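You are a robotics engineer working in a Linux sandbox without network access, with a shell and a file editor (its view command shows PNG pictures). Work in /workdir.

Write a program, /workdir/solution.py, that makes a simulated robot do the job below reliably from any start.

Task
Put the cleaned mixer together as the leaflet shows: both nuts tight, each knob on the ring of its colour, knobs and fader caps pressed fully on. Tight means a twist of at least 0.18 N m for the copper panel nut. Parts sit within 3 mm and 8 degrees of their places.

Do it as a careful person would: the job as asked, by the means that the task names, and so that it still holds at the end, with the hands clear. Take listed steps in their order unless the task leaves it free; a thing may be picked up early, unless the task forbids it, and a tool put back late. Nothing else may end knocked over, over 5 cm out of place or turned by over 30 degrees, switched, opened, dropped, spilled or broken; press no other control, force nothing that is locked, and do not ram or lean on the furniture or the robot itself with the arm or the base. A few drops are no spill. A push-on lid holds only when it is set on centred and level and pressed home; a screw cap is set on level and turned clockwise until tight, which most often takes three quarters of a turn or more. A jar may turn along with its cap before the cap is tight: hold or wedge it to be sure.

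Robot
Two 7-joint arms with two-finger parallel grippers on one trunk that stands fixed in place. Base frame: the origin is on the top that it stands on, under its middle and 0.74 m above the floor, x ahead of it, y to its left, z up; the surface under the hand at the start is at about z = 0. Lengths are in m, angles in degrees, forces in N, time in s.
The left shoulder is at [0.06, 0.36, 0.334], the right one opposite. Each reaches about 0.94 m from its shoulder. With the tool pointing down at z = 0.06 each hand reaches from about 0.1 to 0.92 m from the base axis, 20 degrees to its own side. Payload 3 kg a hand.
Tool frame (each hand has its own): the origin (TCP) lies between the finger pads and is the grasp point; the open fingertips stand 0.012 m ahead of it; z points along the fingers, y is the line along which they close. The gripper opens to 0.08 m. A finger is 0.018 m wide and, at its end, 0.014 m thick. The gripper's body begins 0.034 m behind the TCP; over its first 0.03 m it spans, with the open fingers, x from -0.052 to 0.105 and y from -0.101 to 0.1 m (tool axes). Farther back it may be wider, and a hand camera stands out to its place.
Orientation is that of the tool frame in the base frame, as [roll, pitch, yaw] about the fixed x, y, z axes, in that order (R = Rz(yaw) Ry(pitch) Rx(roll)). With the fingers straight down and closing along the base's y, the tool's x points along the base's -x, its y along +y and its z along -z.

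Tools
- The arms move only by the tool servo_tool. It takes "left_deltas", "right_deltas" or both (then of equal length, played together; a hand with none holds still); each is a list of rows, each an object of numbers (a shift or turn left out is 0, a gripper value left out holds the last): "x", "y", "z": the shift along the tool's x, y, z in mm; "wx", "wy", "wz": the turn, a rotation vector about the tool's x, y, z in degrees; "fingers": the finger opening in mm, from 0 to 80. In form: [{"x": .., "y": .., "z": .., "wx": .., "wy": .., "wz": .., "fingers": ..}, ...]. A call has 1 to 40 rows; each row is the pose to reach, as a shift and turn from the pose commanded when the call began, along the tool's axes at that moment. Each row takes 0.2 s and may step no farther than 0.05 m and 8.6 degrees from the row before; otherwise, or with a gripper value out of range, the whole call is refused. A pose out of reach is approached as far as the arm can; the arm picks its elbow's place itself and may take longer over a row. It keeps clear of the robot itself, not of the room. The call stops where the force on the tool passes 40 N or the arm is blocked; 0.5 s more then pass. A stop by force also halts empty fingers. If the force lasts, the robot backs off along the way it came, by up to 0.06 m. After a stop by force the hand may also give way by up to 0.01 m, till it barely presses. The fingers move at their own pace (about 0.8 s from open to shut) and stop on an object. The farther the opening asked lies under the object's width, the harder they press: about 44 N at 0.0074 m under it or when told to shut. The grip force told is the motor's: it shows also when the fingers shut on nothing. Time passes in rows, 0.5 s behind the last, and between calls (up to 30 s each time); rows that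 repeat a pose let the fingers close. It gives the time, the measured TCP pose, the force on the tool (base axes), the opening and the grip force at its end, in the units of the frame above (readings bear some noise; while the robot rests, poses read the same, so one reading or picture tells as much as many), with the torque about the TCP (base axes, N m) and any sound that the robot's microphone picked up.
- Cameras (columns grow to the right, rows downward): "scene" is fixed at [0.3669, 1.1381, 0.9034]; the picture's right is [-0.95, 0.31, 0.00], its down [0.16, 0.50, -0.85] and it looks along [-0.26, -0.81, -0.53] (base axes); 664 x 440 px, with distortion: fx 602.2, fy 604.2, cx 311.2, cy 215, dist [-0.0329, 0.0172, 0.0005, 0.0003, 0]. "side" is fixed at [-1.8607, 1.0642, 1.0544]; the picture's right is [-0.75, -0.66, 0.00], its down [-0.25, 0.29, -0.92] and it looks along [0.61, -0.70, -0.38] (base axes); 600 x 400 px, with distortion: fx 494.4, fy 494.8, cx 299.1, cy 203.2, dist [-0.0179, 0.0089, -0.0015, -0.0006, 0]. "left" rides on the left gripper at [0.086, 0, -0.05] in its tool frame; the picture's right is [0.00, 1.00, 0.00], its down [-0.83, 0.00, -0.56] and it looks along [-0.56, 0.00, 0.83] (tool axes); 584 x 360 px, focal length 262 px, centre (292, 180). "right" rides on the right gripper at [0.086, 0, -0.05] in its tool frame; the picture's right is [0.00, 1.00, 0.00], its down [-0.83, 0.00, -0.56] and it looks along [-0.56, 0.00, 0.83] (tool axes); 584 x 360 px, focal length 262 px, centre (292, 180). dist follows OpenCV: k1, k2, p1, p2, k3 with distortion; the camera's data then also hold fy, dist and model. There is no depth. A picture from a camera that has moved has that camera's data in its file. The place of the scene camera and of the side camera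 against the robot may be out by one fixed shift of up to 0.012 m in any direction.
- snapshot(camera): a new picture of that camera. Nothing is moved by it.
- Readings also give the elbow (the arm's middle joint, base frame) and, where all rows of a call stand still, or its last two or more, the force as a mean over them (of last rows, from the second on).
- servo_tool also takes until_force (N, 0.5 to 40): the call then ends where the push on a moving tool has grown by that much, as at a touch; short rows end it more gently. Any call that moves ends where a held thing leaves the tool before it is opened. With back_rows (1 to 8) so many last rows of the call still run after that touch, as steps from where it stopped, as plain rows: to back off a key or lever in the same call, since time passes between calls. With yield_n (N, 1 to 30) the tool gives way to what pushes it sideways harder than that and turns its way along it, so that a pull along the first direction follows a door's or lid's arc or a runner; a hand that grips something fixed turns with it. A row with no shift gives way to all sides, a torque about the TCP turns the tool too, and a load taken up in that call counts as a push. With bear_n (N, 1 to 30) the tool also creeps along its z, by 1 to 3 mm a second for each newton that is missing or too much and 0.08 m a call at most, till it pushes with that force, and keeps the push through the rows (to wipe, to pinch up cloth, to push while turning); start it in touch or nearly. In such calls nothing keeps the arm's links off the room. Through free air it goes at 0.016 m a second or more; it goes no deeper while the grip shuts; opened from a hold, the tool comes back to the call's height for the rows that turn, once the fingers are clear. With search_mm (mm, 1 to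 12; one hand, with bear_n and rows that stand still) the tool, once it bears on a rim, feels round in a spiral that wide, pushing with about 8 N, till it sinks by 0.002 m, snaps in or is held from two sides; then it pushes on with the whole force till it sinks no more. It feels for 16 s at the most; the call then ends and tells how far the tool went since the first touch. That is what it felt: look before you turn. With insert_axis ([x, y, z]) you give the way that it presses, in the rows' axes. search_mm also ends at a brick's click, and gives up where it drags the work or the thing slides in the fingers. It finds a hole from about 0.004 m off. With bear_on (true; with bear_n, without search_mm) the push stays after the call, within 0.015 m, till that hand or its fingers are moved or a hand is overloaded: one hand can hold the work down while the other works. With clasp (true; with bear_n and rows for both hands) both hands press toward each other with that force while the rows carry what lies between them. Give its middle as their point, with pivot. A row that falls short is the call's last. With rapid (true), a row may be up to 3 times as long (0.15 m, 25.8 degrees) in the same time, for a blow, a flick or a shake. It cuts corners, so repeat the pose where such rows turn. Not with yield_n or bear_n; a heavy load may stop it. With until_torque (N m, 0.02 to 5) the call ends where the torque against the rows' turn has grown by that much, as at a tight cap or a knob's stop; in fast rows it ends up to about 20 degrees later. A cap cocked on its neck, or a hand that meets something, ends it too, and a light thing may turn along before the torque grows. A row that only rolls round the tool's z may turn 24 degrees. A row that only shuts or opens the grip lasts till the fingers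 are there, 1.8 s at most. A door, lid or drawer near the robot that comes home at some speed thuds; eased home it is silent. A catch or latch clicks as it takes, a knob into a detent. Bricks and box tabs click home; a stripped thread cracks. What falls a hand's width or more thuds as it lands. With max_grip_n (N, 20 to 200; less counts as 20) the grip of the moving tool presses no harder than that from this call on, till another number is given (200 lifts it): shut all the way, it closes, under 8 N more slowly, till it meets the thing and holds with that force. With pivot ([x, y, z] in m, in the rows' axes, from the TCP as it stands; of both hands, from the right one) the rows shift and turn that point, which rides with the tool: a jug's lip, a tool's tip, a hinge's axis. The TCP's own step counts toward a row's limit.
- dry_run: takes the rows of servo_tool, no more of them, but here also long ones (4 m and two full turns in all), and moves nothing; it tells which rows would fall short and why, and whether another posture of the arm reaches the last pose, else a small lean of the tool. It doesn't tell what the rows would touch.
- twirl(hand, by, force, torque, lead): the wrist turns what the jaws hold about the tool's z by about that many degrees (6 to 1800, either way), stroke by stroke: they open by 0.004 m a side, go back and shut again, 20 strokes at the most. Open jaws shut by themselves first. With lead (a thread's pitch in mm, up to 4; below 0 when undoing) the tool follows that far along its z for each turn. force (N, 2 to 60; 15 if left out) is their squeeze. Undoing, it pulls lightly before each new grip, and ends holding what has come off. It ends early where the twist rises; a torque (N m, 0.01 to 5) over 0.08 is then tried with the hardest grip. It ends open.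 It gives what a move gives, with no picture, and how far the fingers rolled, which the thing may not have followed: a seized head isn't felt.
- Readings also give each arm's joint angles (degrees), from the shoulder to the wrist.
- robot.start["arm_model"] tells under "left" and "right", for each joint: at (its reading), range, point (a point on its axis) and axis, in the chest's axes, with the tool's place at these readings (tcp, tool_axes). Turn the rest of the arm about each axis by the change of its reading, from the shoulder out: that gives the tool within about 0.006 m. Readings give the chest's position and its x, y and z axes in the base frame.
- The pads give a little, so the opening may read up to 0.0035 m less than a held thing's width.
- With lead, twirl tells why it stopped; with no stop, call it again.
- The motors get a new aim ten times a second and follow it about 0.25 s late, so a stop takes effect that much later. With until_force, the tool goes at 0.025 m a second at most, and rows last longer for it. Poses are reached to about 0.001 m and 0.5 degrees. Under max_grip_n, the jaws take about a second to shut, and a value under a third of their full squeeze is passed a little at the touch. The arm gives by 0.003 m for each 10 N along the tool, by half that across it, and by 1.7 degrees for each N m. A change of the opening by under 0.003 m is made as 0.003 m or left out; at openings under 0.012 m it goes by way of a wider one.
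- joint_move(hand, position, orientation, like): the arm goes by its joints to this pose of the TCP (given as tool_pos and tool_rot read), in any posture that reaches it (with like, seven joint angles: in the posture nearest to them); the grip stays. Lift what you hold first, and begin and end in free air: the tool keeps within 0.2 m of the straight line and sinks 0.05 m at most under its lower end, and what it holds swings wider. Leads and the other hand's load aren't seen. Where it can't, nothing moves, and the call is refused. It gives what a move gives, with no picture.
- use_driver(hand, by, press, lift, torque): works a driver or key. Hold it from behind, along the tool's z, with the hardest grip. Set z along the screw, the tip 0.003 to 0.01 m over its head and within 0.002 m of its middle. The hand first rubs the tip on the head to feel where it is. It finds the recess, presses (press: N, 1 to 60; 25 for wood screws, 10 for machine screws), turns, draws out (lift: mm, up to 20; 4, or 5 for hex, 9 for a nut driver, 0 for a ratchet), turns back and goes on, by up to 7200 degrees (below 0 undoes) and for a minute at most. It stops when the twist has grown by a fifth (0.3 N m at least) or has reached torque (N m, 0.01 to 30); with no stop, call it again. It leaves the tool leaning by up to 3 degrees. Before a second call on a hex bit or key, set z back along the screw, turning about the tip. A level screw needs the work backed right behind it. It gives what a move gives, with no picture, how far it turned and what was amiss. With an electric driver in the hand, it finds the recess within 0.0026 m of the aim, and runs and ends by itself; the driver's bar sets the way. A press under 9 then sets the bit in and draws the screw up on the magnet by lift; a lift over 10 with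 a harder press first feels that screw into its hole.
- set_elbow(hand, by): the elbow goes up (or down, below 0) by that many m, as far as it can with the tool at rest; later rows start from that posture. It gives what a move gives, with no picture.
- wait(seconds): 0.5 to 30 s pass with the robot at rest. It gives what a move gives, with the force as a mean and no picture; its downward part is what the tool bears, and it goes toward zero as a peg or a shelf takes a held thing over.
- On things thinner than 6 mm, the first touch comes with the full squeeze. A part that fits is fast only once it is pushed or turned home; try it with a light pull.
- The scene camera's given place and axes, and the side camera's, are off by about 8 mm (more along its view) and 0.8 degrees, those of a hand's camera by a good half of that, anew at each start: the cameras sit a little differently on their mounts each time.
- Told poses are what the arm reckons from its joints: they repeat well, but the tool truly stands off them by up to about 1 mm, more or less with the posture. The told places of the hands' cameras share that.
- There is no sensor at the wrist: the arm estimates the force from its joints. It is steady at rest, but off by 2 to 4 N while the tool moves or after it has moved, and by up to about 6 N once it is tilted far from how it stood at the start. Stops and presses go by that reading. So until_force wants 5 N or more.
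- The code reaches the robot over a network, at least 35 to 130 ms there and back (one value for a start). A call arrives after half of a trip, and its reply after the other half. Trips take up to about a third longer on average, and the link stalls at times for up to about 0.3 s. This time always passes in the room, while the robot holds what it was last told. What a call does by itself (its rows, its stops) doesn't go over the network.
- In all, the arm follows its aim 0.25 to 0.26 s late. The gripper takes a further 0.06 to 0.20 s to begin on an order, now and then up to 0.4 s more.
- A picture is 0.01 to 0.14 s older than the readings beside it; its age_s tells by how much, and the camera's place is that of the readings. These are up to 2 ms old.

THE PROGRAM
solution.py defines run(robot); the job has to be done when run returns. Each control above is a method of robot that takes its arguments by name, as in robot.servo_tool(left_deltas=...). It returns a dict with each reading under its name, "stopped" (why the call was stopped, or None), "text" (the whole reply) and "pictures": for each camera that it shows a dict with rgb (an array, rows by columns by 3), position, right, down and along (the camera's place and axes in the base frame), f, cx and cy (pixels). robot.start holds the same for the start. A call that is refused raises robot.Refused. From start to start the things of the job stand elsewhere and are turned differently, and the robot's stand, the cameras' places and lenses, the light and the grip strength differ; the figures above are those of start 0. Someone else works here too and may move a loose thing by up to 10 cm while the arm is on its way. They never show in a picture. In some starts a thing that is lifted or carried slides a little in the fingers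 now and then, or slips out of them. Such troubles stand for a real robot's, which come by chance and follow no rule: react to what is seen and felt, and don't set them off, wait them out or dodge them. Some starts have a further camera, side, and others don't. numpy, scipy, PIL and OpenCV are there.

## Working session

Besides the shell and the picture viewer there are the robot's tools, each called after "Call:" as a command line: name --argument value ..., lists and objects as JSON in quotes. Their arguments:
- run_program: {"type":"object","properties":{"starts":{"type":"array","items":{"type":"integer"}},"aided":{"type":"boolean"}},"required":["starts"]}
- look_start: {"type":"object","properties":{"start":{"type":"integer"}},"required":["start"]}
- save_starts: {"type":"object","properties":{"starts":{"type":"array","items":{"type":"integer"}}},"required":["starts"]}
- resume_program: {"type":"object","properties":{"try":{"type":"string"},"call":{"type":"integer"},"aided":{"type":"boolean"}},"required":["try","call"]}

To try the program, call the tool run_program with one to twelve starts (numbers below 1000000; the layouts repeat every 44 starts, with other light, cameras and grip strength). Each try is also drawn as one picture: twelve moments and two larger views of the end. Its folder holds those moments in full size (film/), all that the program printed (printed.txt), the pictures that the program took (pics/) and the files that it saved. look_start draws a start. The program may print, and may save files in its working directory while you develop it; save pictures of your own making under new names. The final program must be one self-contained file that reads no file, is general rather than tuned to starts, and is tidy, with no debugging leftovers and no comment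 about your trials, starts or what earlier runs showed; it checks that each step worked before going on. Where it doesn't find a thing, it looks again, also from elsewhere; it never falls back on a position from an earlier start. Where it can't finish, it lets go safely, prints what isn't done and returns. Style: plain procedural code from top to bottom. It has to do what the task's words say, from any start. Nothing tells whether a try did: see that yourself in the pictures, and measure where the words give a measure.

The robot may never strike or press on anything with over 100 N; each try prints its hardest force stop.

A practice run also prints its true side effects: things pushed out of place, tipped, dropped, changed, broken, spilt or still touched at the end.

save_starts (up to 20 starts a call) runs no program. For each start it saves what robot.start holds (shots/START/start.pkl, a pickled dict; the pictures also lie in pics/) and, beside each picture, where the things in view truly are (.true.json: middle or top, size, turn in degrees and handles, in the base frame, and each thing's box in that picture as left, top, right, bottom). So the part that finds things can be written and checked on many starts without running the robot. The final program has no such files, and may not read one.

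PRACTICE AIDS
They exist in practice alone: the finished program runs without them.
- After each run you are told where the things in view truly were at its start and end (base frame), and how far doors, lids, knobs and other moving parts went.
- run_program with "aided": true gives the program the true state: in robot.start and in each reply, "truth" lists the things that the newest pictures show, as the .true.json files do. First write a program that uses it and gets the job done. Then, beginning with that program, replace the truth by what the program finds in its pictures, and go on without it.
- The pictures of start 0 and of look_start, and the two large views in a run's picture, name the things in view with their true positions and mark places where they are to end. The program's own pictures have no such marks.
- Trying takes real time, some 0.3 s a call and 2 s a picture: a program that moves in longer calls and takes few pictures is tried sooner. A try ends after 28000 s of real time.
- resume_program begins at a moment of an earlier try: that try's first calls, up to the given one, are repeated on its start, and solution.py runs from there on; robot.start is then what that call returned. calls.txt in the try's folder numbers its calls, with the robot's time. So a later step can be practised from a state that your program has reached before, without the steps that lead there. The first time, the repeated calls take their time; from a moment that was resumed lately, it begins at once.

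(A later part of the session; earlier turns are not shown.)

```bash
cd /workdir && cat runs/041_start106/notes.txt | cut -c1-220 | head -120; cat src/40_models.py; cat src/99_run.py
```

```text
[   2.7 #4] layout (368.2 -46.5 30.0 | yaw -180.0 tilt 0.0) 0.9050006866455078 (362.1 215.4 31.2 | yaw -0.0 tilt 0.8)
[   2.7 #4] board (367.4 -44.5 30.0 | yaw 0.1 tilt 0.0) leaflet (495.4 -60.4 0.0 | yaw -1.9 tilt 0.0)
[  27.1 #15] calibration left [-0.86 -1.95  3.12] [ 0.18 -0.72 -0.23] [np.float64(0.08), np.float64(0.08), np.float64(0.09), np.float64(0.09)]
[  35.6 #19] measured left (364.4 -49.9 30.1 | yaw -0.0 tilt 0.1) (364.7 -49.7 30.2 | yaw 0.1 tilt 0.1) [1. 1.]
[  44.6 #23]   joint_move {'hand': 'left', 'position': [0.36, 0.62, 0.28]} stopped: None pos [359.8 620.  279.8] F [-0.8, 0.4, -0.7] M [0.0, -0.02, 0.14] w 0.08 q [-40.1, -22.7, -0.7, 150.6, -0.6, 51.8, -20.6] 
[ 213.5 #87] END ['the case and the panel were not found, so nothing is fitted'] []
# ------------------------------------------------------------------ the large parts
# Their frames: x towards the mixer's rear, z up. Dimensions in mm.

CHANNELS = (-55, 0, 55)
BLUE_X, WHITE_X, LEVER_X, PIN_X = 38, 3, -40, 65
STUDS = ((66, -91), (66, 91))
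BOARD_Z = 12 * MM
PANEL_Z = 26.5 * MM                         # its upper face where it lies at first
RAIL_Z, RIM_Z = 18 * MM, 40 * MM            # above the case's foot
PCB, PLATE = 1.6 * MM, 2 * MM               # thicknesses


def ramp(value, low, high):
    return np.clip((value - low) / (high - low), 0, 1)


def tint(rgb, weights):
    return rgb @ weights / (rgb.sum(-1) + 30)


def panel_channels(rgb):
    grey = rgb.mean(-1).astype(np.float32)
    return np.dstack([ramp(tint(rgb, BLUE), 0.15, 0.3), ramp(grey / (cv2.blur(grey, (9, 9)) + 5), 0.85, 0.6)])


def panel_pattern(x, y):
    y = np.abs(np.abs(y) - np.where(np.abs(y) > 27, 55, 0))
    r = np.hypot(x - BLUE_X, y)
    return np.dstack([1.0 * ((r > 5) & (r < 12)) - 0.5 * ((r > 15) & (r < 20)),
                      1.0 * ((np.abs(x - LEVER_X) < 20) & (y < 2.5) | (np.hypot(x - WHITE_X, y) < 4))])


def case_channels(rgb):
    grey = rgb.mean(-1).astype(np.float32)
    return np.dstack([ramp(grey / (cv2.blur(grey, (21, 21)) + 5), 1.1, 1.6) * ramp(tint(rgb, BLUE), -0.1, -0.05),
                      ramp(tint(rgb, BLUE), -0.08, -0.03) * ramp(grey, 130, 90) * ramp(tint(rgb, BLUE), 0.25, 0.15)])


def case_pattern(x, y):
    x, y = np.abs(x), np.abs(y)
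    return np.dstack([1.0 * ((np.abs(x - PIN_X) < 6) & (y < 78)) - 0.3 * ((x < 50) & (y < 90)),
                      0.1 * ((x < 50) & (y < 90))])


def card_channels(rgb):
    blue, green = tint(rgb, np.array([0, -1, 1])), tint(rgb, GREEN)
    return np.dstack([ramp(green, -0.025, 0.005) * ramp(blue, 0.09, 0.05) * ramp(np.maximum(green, -blue), 0, 0.02),
                      ramp(blue, 0.0, 0.04) * ramp(green, 0.03, 0.08)])


def card_pattern(x, y):
    inside, near = (np.abs(x) < 71) & (np.abs(y) < 19), (np.abs(x) < 84) & (np.abs(y) < 31)
    fader = (np.abs(x + 37) < 26) & (np.abs(y) < 10)
    pots = (np.abs(np.abs(x - 20) - 17.5) < 10) & (np.abs(y) < 10)
    return np.dstack([1.0 * (inside & ~fader & ~pots) - 0.6 * (near & ~inside),
                      1.0 * pots - 0.5 * fader - 0.6 * (near & ~inside)])


PANEL = {    # origin: the middle of its upper face
    'edges': np.vstack([circle(BLUE_X, y, 0, 12.5, BLUE, 24) for y in CHANNELS] +
                       [circle(WHITE_X, y, 0, 4.8, -LIGHT, 10) for y in CHANNELS] +
                       [rectangle((-60.7, -19.3), (y - 2.75, y + 2.75), 0, -LIGHT, step=6) for y in CHANNELS] +
                       [circle(x, y, 0, 3.5, -LIGHT, 8) for x, y in STUDS]),
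    'boxes': [box((-46, 26), (y - 6, y + 6), (19, 30)) for y in (-92.5, 92.5)] +
             [box((x - 5, x + 5), (y - 5, y + 5), (0, 20)) for x in (-40, 20) for y in (-92.5, 92.5)],
    'channels': panel_channels, 'pattern': panel_pattern, 'radius': 0.095, 'size': (0.085, 0.105)}

CASE = {     # origin: midway between the upper faces of its rails
    'edges': np.vstack([rectangle((x - 7, x + 7), (-80, 80), 0, LIGHT, wall=-1) for x in (-PIN_X, PIN_X)]),
    'boxes': [box((-85, -82), (-105, 105), (-18, 22)), box((82, 85), (-105, 105), (-18, 22)),
              box((-85, 85), (-105, -102), (-18, 22)), box((-85, 85), (102, 105), (-18, 22)),
              box((56, 85), (-105, -83), (-18, 22)), box((56, 85), (83, 105), (-18, 22))] +
             [box((x - 4, x + 4), (y - 4, y + 4), (0, 9)) for x in (-PIN_X, PIN_X) for y in CHANNELS],
    'channels': case_channels, 'pattern': case_pattern, 'radius': 0.11, 'size': (0.085, 0.105)}

CARD = {     # origin: the middle of the circuit board's upper face
    'edges': np.vstack([rectangle((-72, 72), (-20, 20), 0, GREEN, wall=1.6, step=3)] +
                       [rectangle((x - 8, x + 8), (-7.5, 7.5), 12, np.array([0, -1.0, 1]), wall=-1)
                        for x in (WHITE_X, BLUE_X)]),
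    'boxes': [box((-60, -15), (-6, 6), (0, 12)), box((-45, -35), (-2, 2), (0, 37)),
              box((16, 23), (-17, -10), (0, 10)), box((48, 56), (10, 17), (0, 10))] +
             [box((x - 8, x + 8), (-7.5, 7.5), (0, 12)) for x in (WHITE_X, BLUE_X)] +
             [box((x - 4, x + 4), (-4, 4), (0, 37)) for x in (WHITE_X, BLUE_X)],
    'channels': card_channels, 'pattern': card_pattern, 'radius': 0.085, 'size': (0.09, 0.025)}

FREE = (20, 20, 10, 5, 5, 10)               # the slack of a loose thing


def panel_in(view, z):
    """The panel's pose, if the view shows it at about that level."""
    rough, score = match(view, PANEL, z)[0]
    T, share = best_of(fit([view], PANEL, rough @ pose((0, y * MM, 0)), FREE, (6, 4, 3, 2, 2)) for y in CHANNELS)
    return T if score > 0.4 and share > 0.6 else None


def card_near(view, rough):
    """A card's pose from a rough one, turned so that its pots are at +x; None if it isn't there."""
    tops = np.array([(x, y, 12) for x in (BLUE_X - 6, BLUE_X - 4, BLUE_X + 4, BLUE_X + 6) for y in (-6, -4, 4, 6)]) * MM
    T, share = fit([view], CARD, rough, FREE)
    blue = [tint(sample(view['rgb'], project(view, apply(T, tops * (side, 1, 1)))), BLUE).mean() for side in (1, -1)]
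    if blue[1] > blue[0]:
        T, share = fit([view], CARD, T @ pose(rot=turn('z', 180)), FREE)
    return T if share > 0.8 and visible(view, apply(T, CARD['edges'][:, :3])).mean() > 0.5 else None


def leaflet_in(views, case):
    """The middle of the leaflet's foot, from where its pale paper meets the table behind the case."""
    local = np.array([(x, y, 0) for x in (-9, -5, 5, 9) for y in range(-250, 251, 5)]) * MM
    inside = (local[:, 0] > 0) & (np.abs(local[:, 1]) < 0.21)
    options = [pose((*apply(case, (x, y, 0))[:2], 0), turn('z', yaw_of(case) + yaw))
               for x in np.arange(0.1, 0.16, 0.004) for y in np.arange(-0.16, 0.161, 0.008) for yaw in (-2, 0, 2)]
    points, paper = np.array([apply(T, local) for T in options]), 0
    for view in views:
        rgb = sample(view['rgb'], project(view, points))
        pale = ramp(tint(rgb, BLUE), -0.14, -0.08) * ramp(rgb.mean(-1), 50, 70)
        paper += (2 * pale - 1) * visible(view, points.reshape(-1, 3)).reshape(pale.shape)
    return options[np.argmax(paper @ np.where(inside, 1, -1))]


def mount_from(views, panel):
    """How the camera sits on its hand, and the panel's pose, from several views of the panel; None if they disagree."""
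    poses = [panel_in(view, panel[2, 3]) for view in views]
    if any(T is None for T in poses):
        return None
    seen = [(view, find_edges(view, PANEL, T, 2)) for view, T in zip(views, poses)]

    def errors(p):
        mount, T = nudge(p[:6]), panel @ nudge(p[6:])
        return [misses(view, hits, T, view['told'] @ mount)[hits[3]] for view, hits in seen] + \
               [p[:3] / 0.01, p[3:6] / 0.004, p[9:11] / 0.002, [on_strips * (T[2, 3] - PANEL_Z) / 0.00003]]

    best, on_strips = np.zeros(12), False
    for loss in ('linear', 'linear', 'soft_l1'):
        best = least_squares(lambda p: np.concatenate(errors(p)), best, loss=loss, f_scale=0.3, x_scale=0.01).x
        on_strips = abs((panel @ nudge(best[6:]))[2, 3] - PANEL_Z) < 5 * MM and tilt_of(panel @ nudge(best[6:])) < 2.5
    note('calibration', views[0]['hand'], best[:3] / MM, np.degrees(best[3:6]), [round(np.median(np.abs(e)), 2) for e in errors(best)[:len(seen)]])
    if max(np.median(np.abs(e)) for e in errors(best)[:len(seen)]) > 0.7:
        return None
    return nudge(best[:6]), panel @ nudge(best[6:])


# ------------------------------------------------------------------ the job

def prepare(robot):
    """Finds the large things and calibrates both cameras; tells whether that worked."""
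    views = find_layout(robot)
    if views is None or not all(calibrate(robot, hand) and measure_case(robot, hand) for hand in HANDS):
        return False
    note_layout(views)
    for view in views:
        add_cards(view)
    return True


def fit_small_parts(robot):
    """Fits the nuts, knobs and caps, looks them over and fits again what has come off; gives what is not on."""
    TAG[0] = 'survey'
    if not SCENE['loose']: # dev
        survey(robot)
    for _ in range(2):
        for kind, place in SMALL_STEPS:
            if not is_fitted(kind, place): checkpoint('step%d' % SMALL_STEPS.index((kind, place)))
            if not is_fitted(kind, place) and not fit_small(robot, kind, place):
                return [step for step in SMALL_STEPS if not is_fitted(*step)]
        checkpoint('final')
        TAG[0] = 'final'
        views = view_mixer(robot, 'left')
        missing = [(kind, place) for kind, place in SMALL_STEPS if not is_on(views, kind, place)]
        if not missing:
            break
        SCENE['fitted'] = [thing for thing in SCENE['fitted'] if (thing['kind'], thing['place']) not in missing]
        SCENE['loose'] = []
    return missing


def assemble(robot):
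    """Does the leaflet's steps in their order; gives a list of what is not done."""
    if not MEASURED and not prepare(robot):
        return ['the case and the panel were not found, so nothing is fitted']
    checkpoint('cards')
    if not fit_cards(robot):
        return ['not all cards are in, so the panel, nuts, knobs and caps are off']
    checkpoint('panel')
    if not is_fitted('panel', (0, 0)) and not fit_panel(robot):
        return ['the panel is not seated, so the nuts, knobs and caps are off']
    checkpoint('survey')
    return [f'the {NAMES[kind]} at {place} mm is not on' for kind, place in fit_small_parts(robot)]


def withdraw(robot):
    """Sets down whatever a hand still holds and takes both hands away from the work."""
    for hand in HANDS:
        if holding(hand):
            lower(robot, hand, raised(tool(hand), 0.013 - tool(hand)[2, 3]), 0.003)
            let_go(robot, {'hand': hand}, 0.014)
    for hand in HANDS:
        if 'case' in SCENE:
            park(robot, hand)


def run(robot):
    NOW.update(robot.start)
    MOUNT.update(left=np.eye(4), right=np.eye(4))
    for state in (SCENE, MEASURED, HEARD, DOUBTS):
        state.clear()
    SCENE.update(cards=[], loose=[], fitted=[], ghosts=[])
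    robot = begin(robot)
    try:
        undone = assemble(robot)
    except Exception as error:
        note(traceback.format_exc())
        undone = [f'the work broke off with {len(SCENE["fitted"])} of 15 parts fitted: {error!r}']
    withdraw(robot)
    print('Not done: ' + '; '.join(undone + DOUBTS) if undone + DOUBTS else 'The mixer is put together.')
    note('END', undone, DOUBTS)
    dump()
```

```bash
cd /workdir && ls runs/041_start106/pics | head -80; cat dev/pics.py; cat dev/lib.py
```

```text
000_left.json
000_left.png
000_right.json
000_right.png
000_scene.json
000_scene.png
000_side.json
000_side.png
003_left.json
003_left.png
004_right.json
004_right.png
009_left.json
009_left.png
012_left.json
012_left.png
014_left.json
014_left.png
018_left.json
018_left.png
021_left.json
021_left.png
023_left.json
023_left.png
032_right.json
032_right.png
035_right.json
035_right.png
037_right.json
037_right.png
041_right.json
041_right.png
044_right.json
044_right.png
047_right.json
047_right.png
050_right.json
050_right.png
053_right.json
053_right.png
055_right.json
055_right.png
058_right.json
058_right.png
062_right.json
062_right.png
064_right.json
064_right.png
068_right.json
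068_right.png
071_right.json
071_right.png
074_right.json
074_right.png
076_right.json
076_right.png
078_right.json
078_right.png
082_right.json
082_right.png
085_right.json
085_right.png
087_right.json
087_right.png
090_right.json
090_right.png
092_right.json
092_right.png
095_right.json
095_right.png
097_right.json
097_right.png
101_right.json
101_right.png
103_right.json
103_right.png
106_right.json
106_right.png
108_right.json
108_right.png
exec(open('/workdir/dev/lib.py').read())
import sys
D=load('runs/'+sys.argv[1]); lo,hi=int(sys.argv[2]),int(sys.argv[3])
vs=[v for v in D['views'] if lo<=v['call']<=hi]
ims=[]
for v in vs:
    im=v['raw'].copy(); cv2.putText(im,'#%d'%v['call'],(5,20),0,0.7,(255,255,0),2); ims.append(im)
save('/tmp/p.png',tile(ims,2)); print([v['call'] for v in vs])
import glob
for _f in sorted(glob.glob('/workdir/src/*.py')) + ['/workdir/dev/dbg.py']:
    exec(compile(open(_f).read(), _f, 'exec'))
def save(f, im): cv2.imwrite(f, np.ascontiguousarray(np.clip(im, 0, 255).astype(np.uint8)[..., ::-1]))
def tile(ims, cols):
    H = max(i.shape[0] for i in ims); W = max(i.shape[1] for i in ims)
    M = np.zeros(((len(ims) + cols - 1) // cols * H, cols * W, 3), np.uint8)
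    for k, i in enumerate(ims): M[k // cols * H:k // cols * H + i.shape[0], k % cols * W:k % cols * W + i.shape[1]] = np.clip(i, 0, 255)
    return M
def overlay(view, model, T, sc=2, finder=None):
    im = cv2.resize(np.clip(view['rgb'], 0, 255).astype(np.uint8), None, fx=sc, fy=sc, interpolation=cv2.INTER_CUBIC)
    hits = (finder or find_edges)(view, model, T, 2)
    if len(hits[0]):
        r = misses(view, hits, T)
        for p, ok, e in zip(project(view, apply(T, hits[0])), hits[3], r):
            cv2.circle(im, tuple(np.round((p + 0.5) * sc - 0.5).astype(int).tolist()), 1, (255, 255, 0) if ok and abs(e) < 1 else (255, 0, 255), -1)
    return im
def old_views(run, tag, hand):
    out = []
    for l in pickle.load(open(run + '/log.pkl', 'rb')):
        if l['tag'] == tag and l['h'] == hand:
            pic = l['pic']
            axes = Rotation.from_matrix(np.array([pic['right'], pic['down'], pic['along']]).T).as_matrix()
            out.append({'hand': hand, 'rgb': cv2.GaussianBlur(np.asarray(pic['rgb'], np.float32), (0, 0), 0.6), 'told': pose(pic['position'], axes), 'f': pic['f'], 'centre': np.array([pic['cx'], pic['cy']]) - 0.5, 'tool': pose(l['pos'], turn('xyz', l['rot'])), 'opening': l['w']})
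    return out
```

```bash
cd /workdir && python3 dev/pics.py 041_start106 20 48; cat src/30_vision.py
```

```text
[26, 28, 30, 33, 35, 37, 39, 41, 43, 45, 48]
# ------------------------------------------------------------------ cameras

CAMERA = pose((0.086, 0, -0.05), np.array([[0, 1, 0], [-0.8264, 0, -0.5631], [-0.5631, 0, 0.8264]]).T)
MOUNT = {}      # per hand: where its camera really sits against its told pose
LIGHT = np.array([1, 1, 1]) / 3
GREEN = np.array([-1.0, 1, 0])
BLUE = np.array([-1.0, 0, 1])


def viewpoint(target, distance, yaw, pitch):
    """Tool pose from which the hand's camera looks at the target."""
    T = downward((0, 0, 0), yaw, pitch)
    return pose(np.asarray(target) - apply(T @ CAMERA, (0, 0, distance))) @ T


def develop(raw):
    """The picture smoothed, and once more on a scale of light on which blur shifts no edge."""
    raw = np.asarray(raw, np.float32)
    return {'rgb': cv2.GaussianBlur(raw, (0, 0), 0.6), 'light': cv2.GaussianBlur((raw / 140) ** 1.5 * 140, (0, 0), 0.6)}


def look(robot, hand):
    pic = robot.snapshot(camera=hand)['pictures'][hand]
    axes = Rotation.from_matrix(np.array([pic['right'], pic['down'], pic['along']]).T).as_matrix()
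    view = {'hand': hand, 'told': pose(pic['position'], axes), 'f': pic['f'], 'tool': tool(hand),
            'centre': np.array([pic['cx'], pic['cy']]) - 0.5, 'opening': opening(hand), **develop(pic['rgb'])}
    record(view, pic)
    return view


def eye(view):
    return view['told'] @ MOUNT[view['hand']]


def project(view, points, camera=None):
    q = apply(inv(eye(view) if camera is None else camera), points)
    return q[..., :2] / np.maximum(q[..., 2:], 1e-3) * view['f'] + view['centre']


def on_level(view, pixels, z):
    """Where the rays through the pixels meet the level z."""
    E, uv = eye(view), (np.asarray(pixels) - view['centre']) / view['f']
    rays = np.concatenate([uv, np.ones(uv.shape[:-1] + (1,))], -1) @ E[:3, :3].T
    return E[:3, 3] + rays * (z - E[2, 3]) / np.minimum(rays[..., 2:], -0.05)


def sample(image, pixels):
    uv = np.asarray(pixels, np.float32)
    grid = uv if uv.ndim == 3 else uv.reshape(1, -1, 2)
    out = cv2.remap(image, grid[..., 0], grid[..., 1], cv2.INTER_LINEAR, borderMode=cv2.BORDER_REPLICATE)
    return out.reshape(uv.shape[:-1] + image.shape[2:])


def in_frame(view, pixels, margin=3):
    return ((pixels > margin) & (pixels < np.array(view['rgb'].shape[1::-1]) - 1 - margin)).all(-1)


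def box(x, y, z):
    """A box from its three ranges in mm."""
    return np.array([x, y, z], float).T * MM


def screened(origin, points, boxes):
    """Which of the points cannot be seen from the origin for the boxes."""
    hidden = np.zeros(len(points), bool)
    rays = points - origin
    rays = np.where(np.abs(rays) < 1e-9, 1e-9, rays)
    for low, high in boxes:
        a, b = (low - origin) / rays, (high - origin) / rays
        enter, leave = np.minimum(a, b).max(1), np.maximum(a, b).min(1)
        hidden |= (enter < leave) & (leave > 0) & (enter < 1 - 0.5 * MM / norm(rays))
    return hidden


def finger_boxes(width, margin=0.0):
    w, pieces = width / MM / 2, ((9, 0, 14, -10, 12), (10.5, 3, 21, -22, -10), (11, 3, 27, -40, -22))
    return [box((-x - margin, x + margin), sorted((s * (w + y0 - margin), s * (w + y1 + margin))), (z0, z1 + margin))
            for s in (-1, 1) for x, y0, y1, z0, z1 in pieces]


def visible(view, points):
    T = inv(view['tool'])
    behind = screened(apply(T, eye(view)[:3, 3]), apply(T, points), finger_boxes(view['opening'], 1.5))
    return in_frame(view, project(view, points)) & ~behind


# ------------------------------------------------------------------ fitting outlines to pictures
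# An outline has one row per edge point: place (3), outward normal (3), the colour weights that are
# higher inside than outside (3), and how far a wall hangs below it (negative: skip it if the wall shows).

def rectangle(x, y, z, colour, wall=0.0, step=5):
    rows = []
    for k, normal in enumerate((-1, 1)):
        for t in np.linspace(y[0] + 2, y[1] - 2, max(2, int((y[1] - y[0]) / step))):
            rows.append([x[k], t, z, normal, 0, 0])
        for t in np.linspace(x[0] + 2, x[1] - 2, max(2, int((x[1] - x[0]) / step))):
            rows.append([t, y[k], z, 0, normal, 0])
    return np.array([np.r_[np.multiply(r[:3], MM), r[3:], colour, wall * MM] for r in rows])


def circle(x, y, z, radius, colour, count, wall=0.0):
    """With a negative radius the normals point inwards."""
    angles = np.arange(count) * 2 * np.pi / count
    return np.array([np.r_[np.array([x + radius * c, y + radius * s, z]) * MM, c, s, 0, colour, wall * MM]
                     for c, s in zip(np.cos(angles), np.sin(angles))])


def strongest_edge(profiles, offsets, reach):
    """Per profile, the offset (pixels) and height of its steepest fall."""
    fall = profiles[:, :-4] - profiles[:, 4:]
    offsets = offsets[2:-2]
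    k = np.argmax((fall * (1 - 0.4 * (offsets / reach) ** 2))[:, 1:-1], 1) + 1
    a, b, c = (fall[np.arange(len(k)), k + i] for i in (-1, 0, 1))
    return offsets[k] + 0.5 * np.clip(0.5 * (a - c) / np.minimum(a - 2 * b + c, -1e-6), -1, 1), b


def find_edges(view, model, T, reach):
    """Looks across the model's edges; gives their points, the pixels found, the normals there, and which were found."""
    edges, origin = model['edges'], apply(inv(T), eye(view)[:3, 3])
    points, normals = edges[:, :3].copy(), edges[:, 3:6]
    wall = np.where(((origin - points) * normals).sum(1) > 0, edges[:, 9], 0)
    points[:, 2] -= wall
    hidden = screened(origin, points + normals * 0.6 * MM, model['boxes'])
    keep = (wall >= 0) & ~hidden & visible(view, apply(T, points))
    points, normals, colours = points[keep], normals[keep], edges[keep, 6:9]
    if not keep.any():
        return points, np.zeros((0, 2)), np.zeros((0, 2)), np.zeros(0, bool)
    at = project(view, apply(T, points))
    along = unit(project(view, apply(T, points + np.cross(normals, UP) * 0.1 * MM)) - at)
    across = along[:, ::-1] * (1, -1)
    across *= np.sign(((project(view, apply(T, points + normals * 0.1 * MM)) - at) * across).sum(1))[:, None]
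    offsets = np.arange(-reach - 1.5, reach + 1.6, 0.5)
    profiles = (sample(view['light'], at[:, None] + across[:, None] * offsets[:, None]) * colours[:, None]).sum(2)
    offset, height = strongest_edge(profiles, offsets, reach)
    return points, at + across * offset[:, None], across, height > 5


def misses(view, hits, T, camera=None):
    points, pixels, across, _ = hits
    return ((project(view, apply(T, points), camera) - pixels) * across).sum(1)


def fit(views, model, T, slack, reaches=(8, 5, 3, 2)):
    """Moves pose T, held back by the slack (mm and degrees, own axes), until the model's edges lie on
    those in the views. Gives the pose and the share of the visible edge points that agree."""
    prior, stiffness = inv(T), 0.5 / np.r_[np.multiply(slack[:3], MM), np.radians(slack[3:])]
    for reach in reaches:
        hits = [find_edges(view, model, T, reach) for view in views]
        found = np.concatenate([h[3] for h in hits])
        if found.sum() < 8:
            return T, 0.0
        for _ in range(3):
            r, *moved = [np.concatenate([misses(view, h, T @ nudge(d)) for view, h in zip(views, hits)])
                         for d in np.vstack([np.zeros(6), np.eye(6) * 1e-6])]
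            J = (np.array(moved) - r).T / 1e-6
            weight = found / (1 + (r / max(0.4, reach / 3 - 0.3)) ** 2)
            H = J.T @ (J * weight[:, None]) + np.diag(stiffness ** 2)
            T = T @ nudge(-np.linalg.solve(H, J.T @ (weight * r) + stiffness ** 2 * six_of(prior @ T)))
    return T, np.mean(found & (np.abs(r) < 1.0))


def match(view, model, z, count=1):
    """Rough poses, with their scores, where the model's picture from above fits the level z."""
    cell = 2.5 * MM
    middle = on_level(view, view['centre'], z)
    xs, ys = (middle[i] + np.arange(-150, 151) * cell for i in (0, 1))
    places = np.stack(np.broadcast_arrays(xs[None], ys[:, None], z), -1)
    pixels = project(view, places)
    image = model['channels'](sample(cv2.GaussianBlur(view['rgb'], (0, 0), 1), pixels)).astype(np.float32)
    image[~in_frame(view, pixels)] = 0
    half = int(model['radius'] / cell)
    grid = np.stack(np.meshgrid(*[np.arange(-half, half + 1) * cell / MM] * 2), -1)
    best, best_yaw = np.full((301 - 2 * half,) * 2, -1.0), np.zeros((301 - 2 * half,) * 2)
    for yaw in range(-180, 180, 4):
        local = grid @ turn('z', yaw)[:2, :2]
        pattern = model['pattern'](local[..., 0], local[..., 1]).astype(np.float32)
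        score = cv2.matchTemplate(image, pattern, cv2.TM_CCORR) / np.maximum(pattern, 0).sum()
        best_yaw[score > best] = yaw
        best = np.maximum(best, score)
    results = []
    for _ in range(count):
        row, col = np.unravel_index(np.argmax(best), best.shape)
        T = pose((xs[col + half], ys[row + half], z), turn('z', best_yaw[row, col]))
        results.append((T, best[row, col]))
        local = apply(inv(T), places[half:-half, half:-half])
        best[(np.abs(local[..., :2]) < model['size']).all(-1)] = -1
    return results
```

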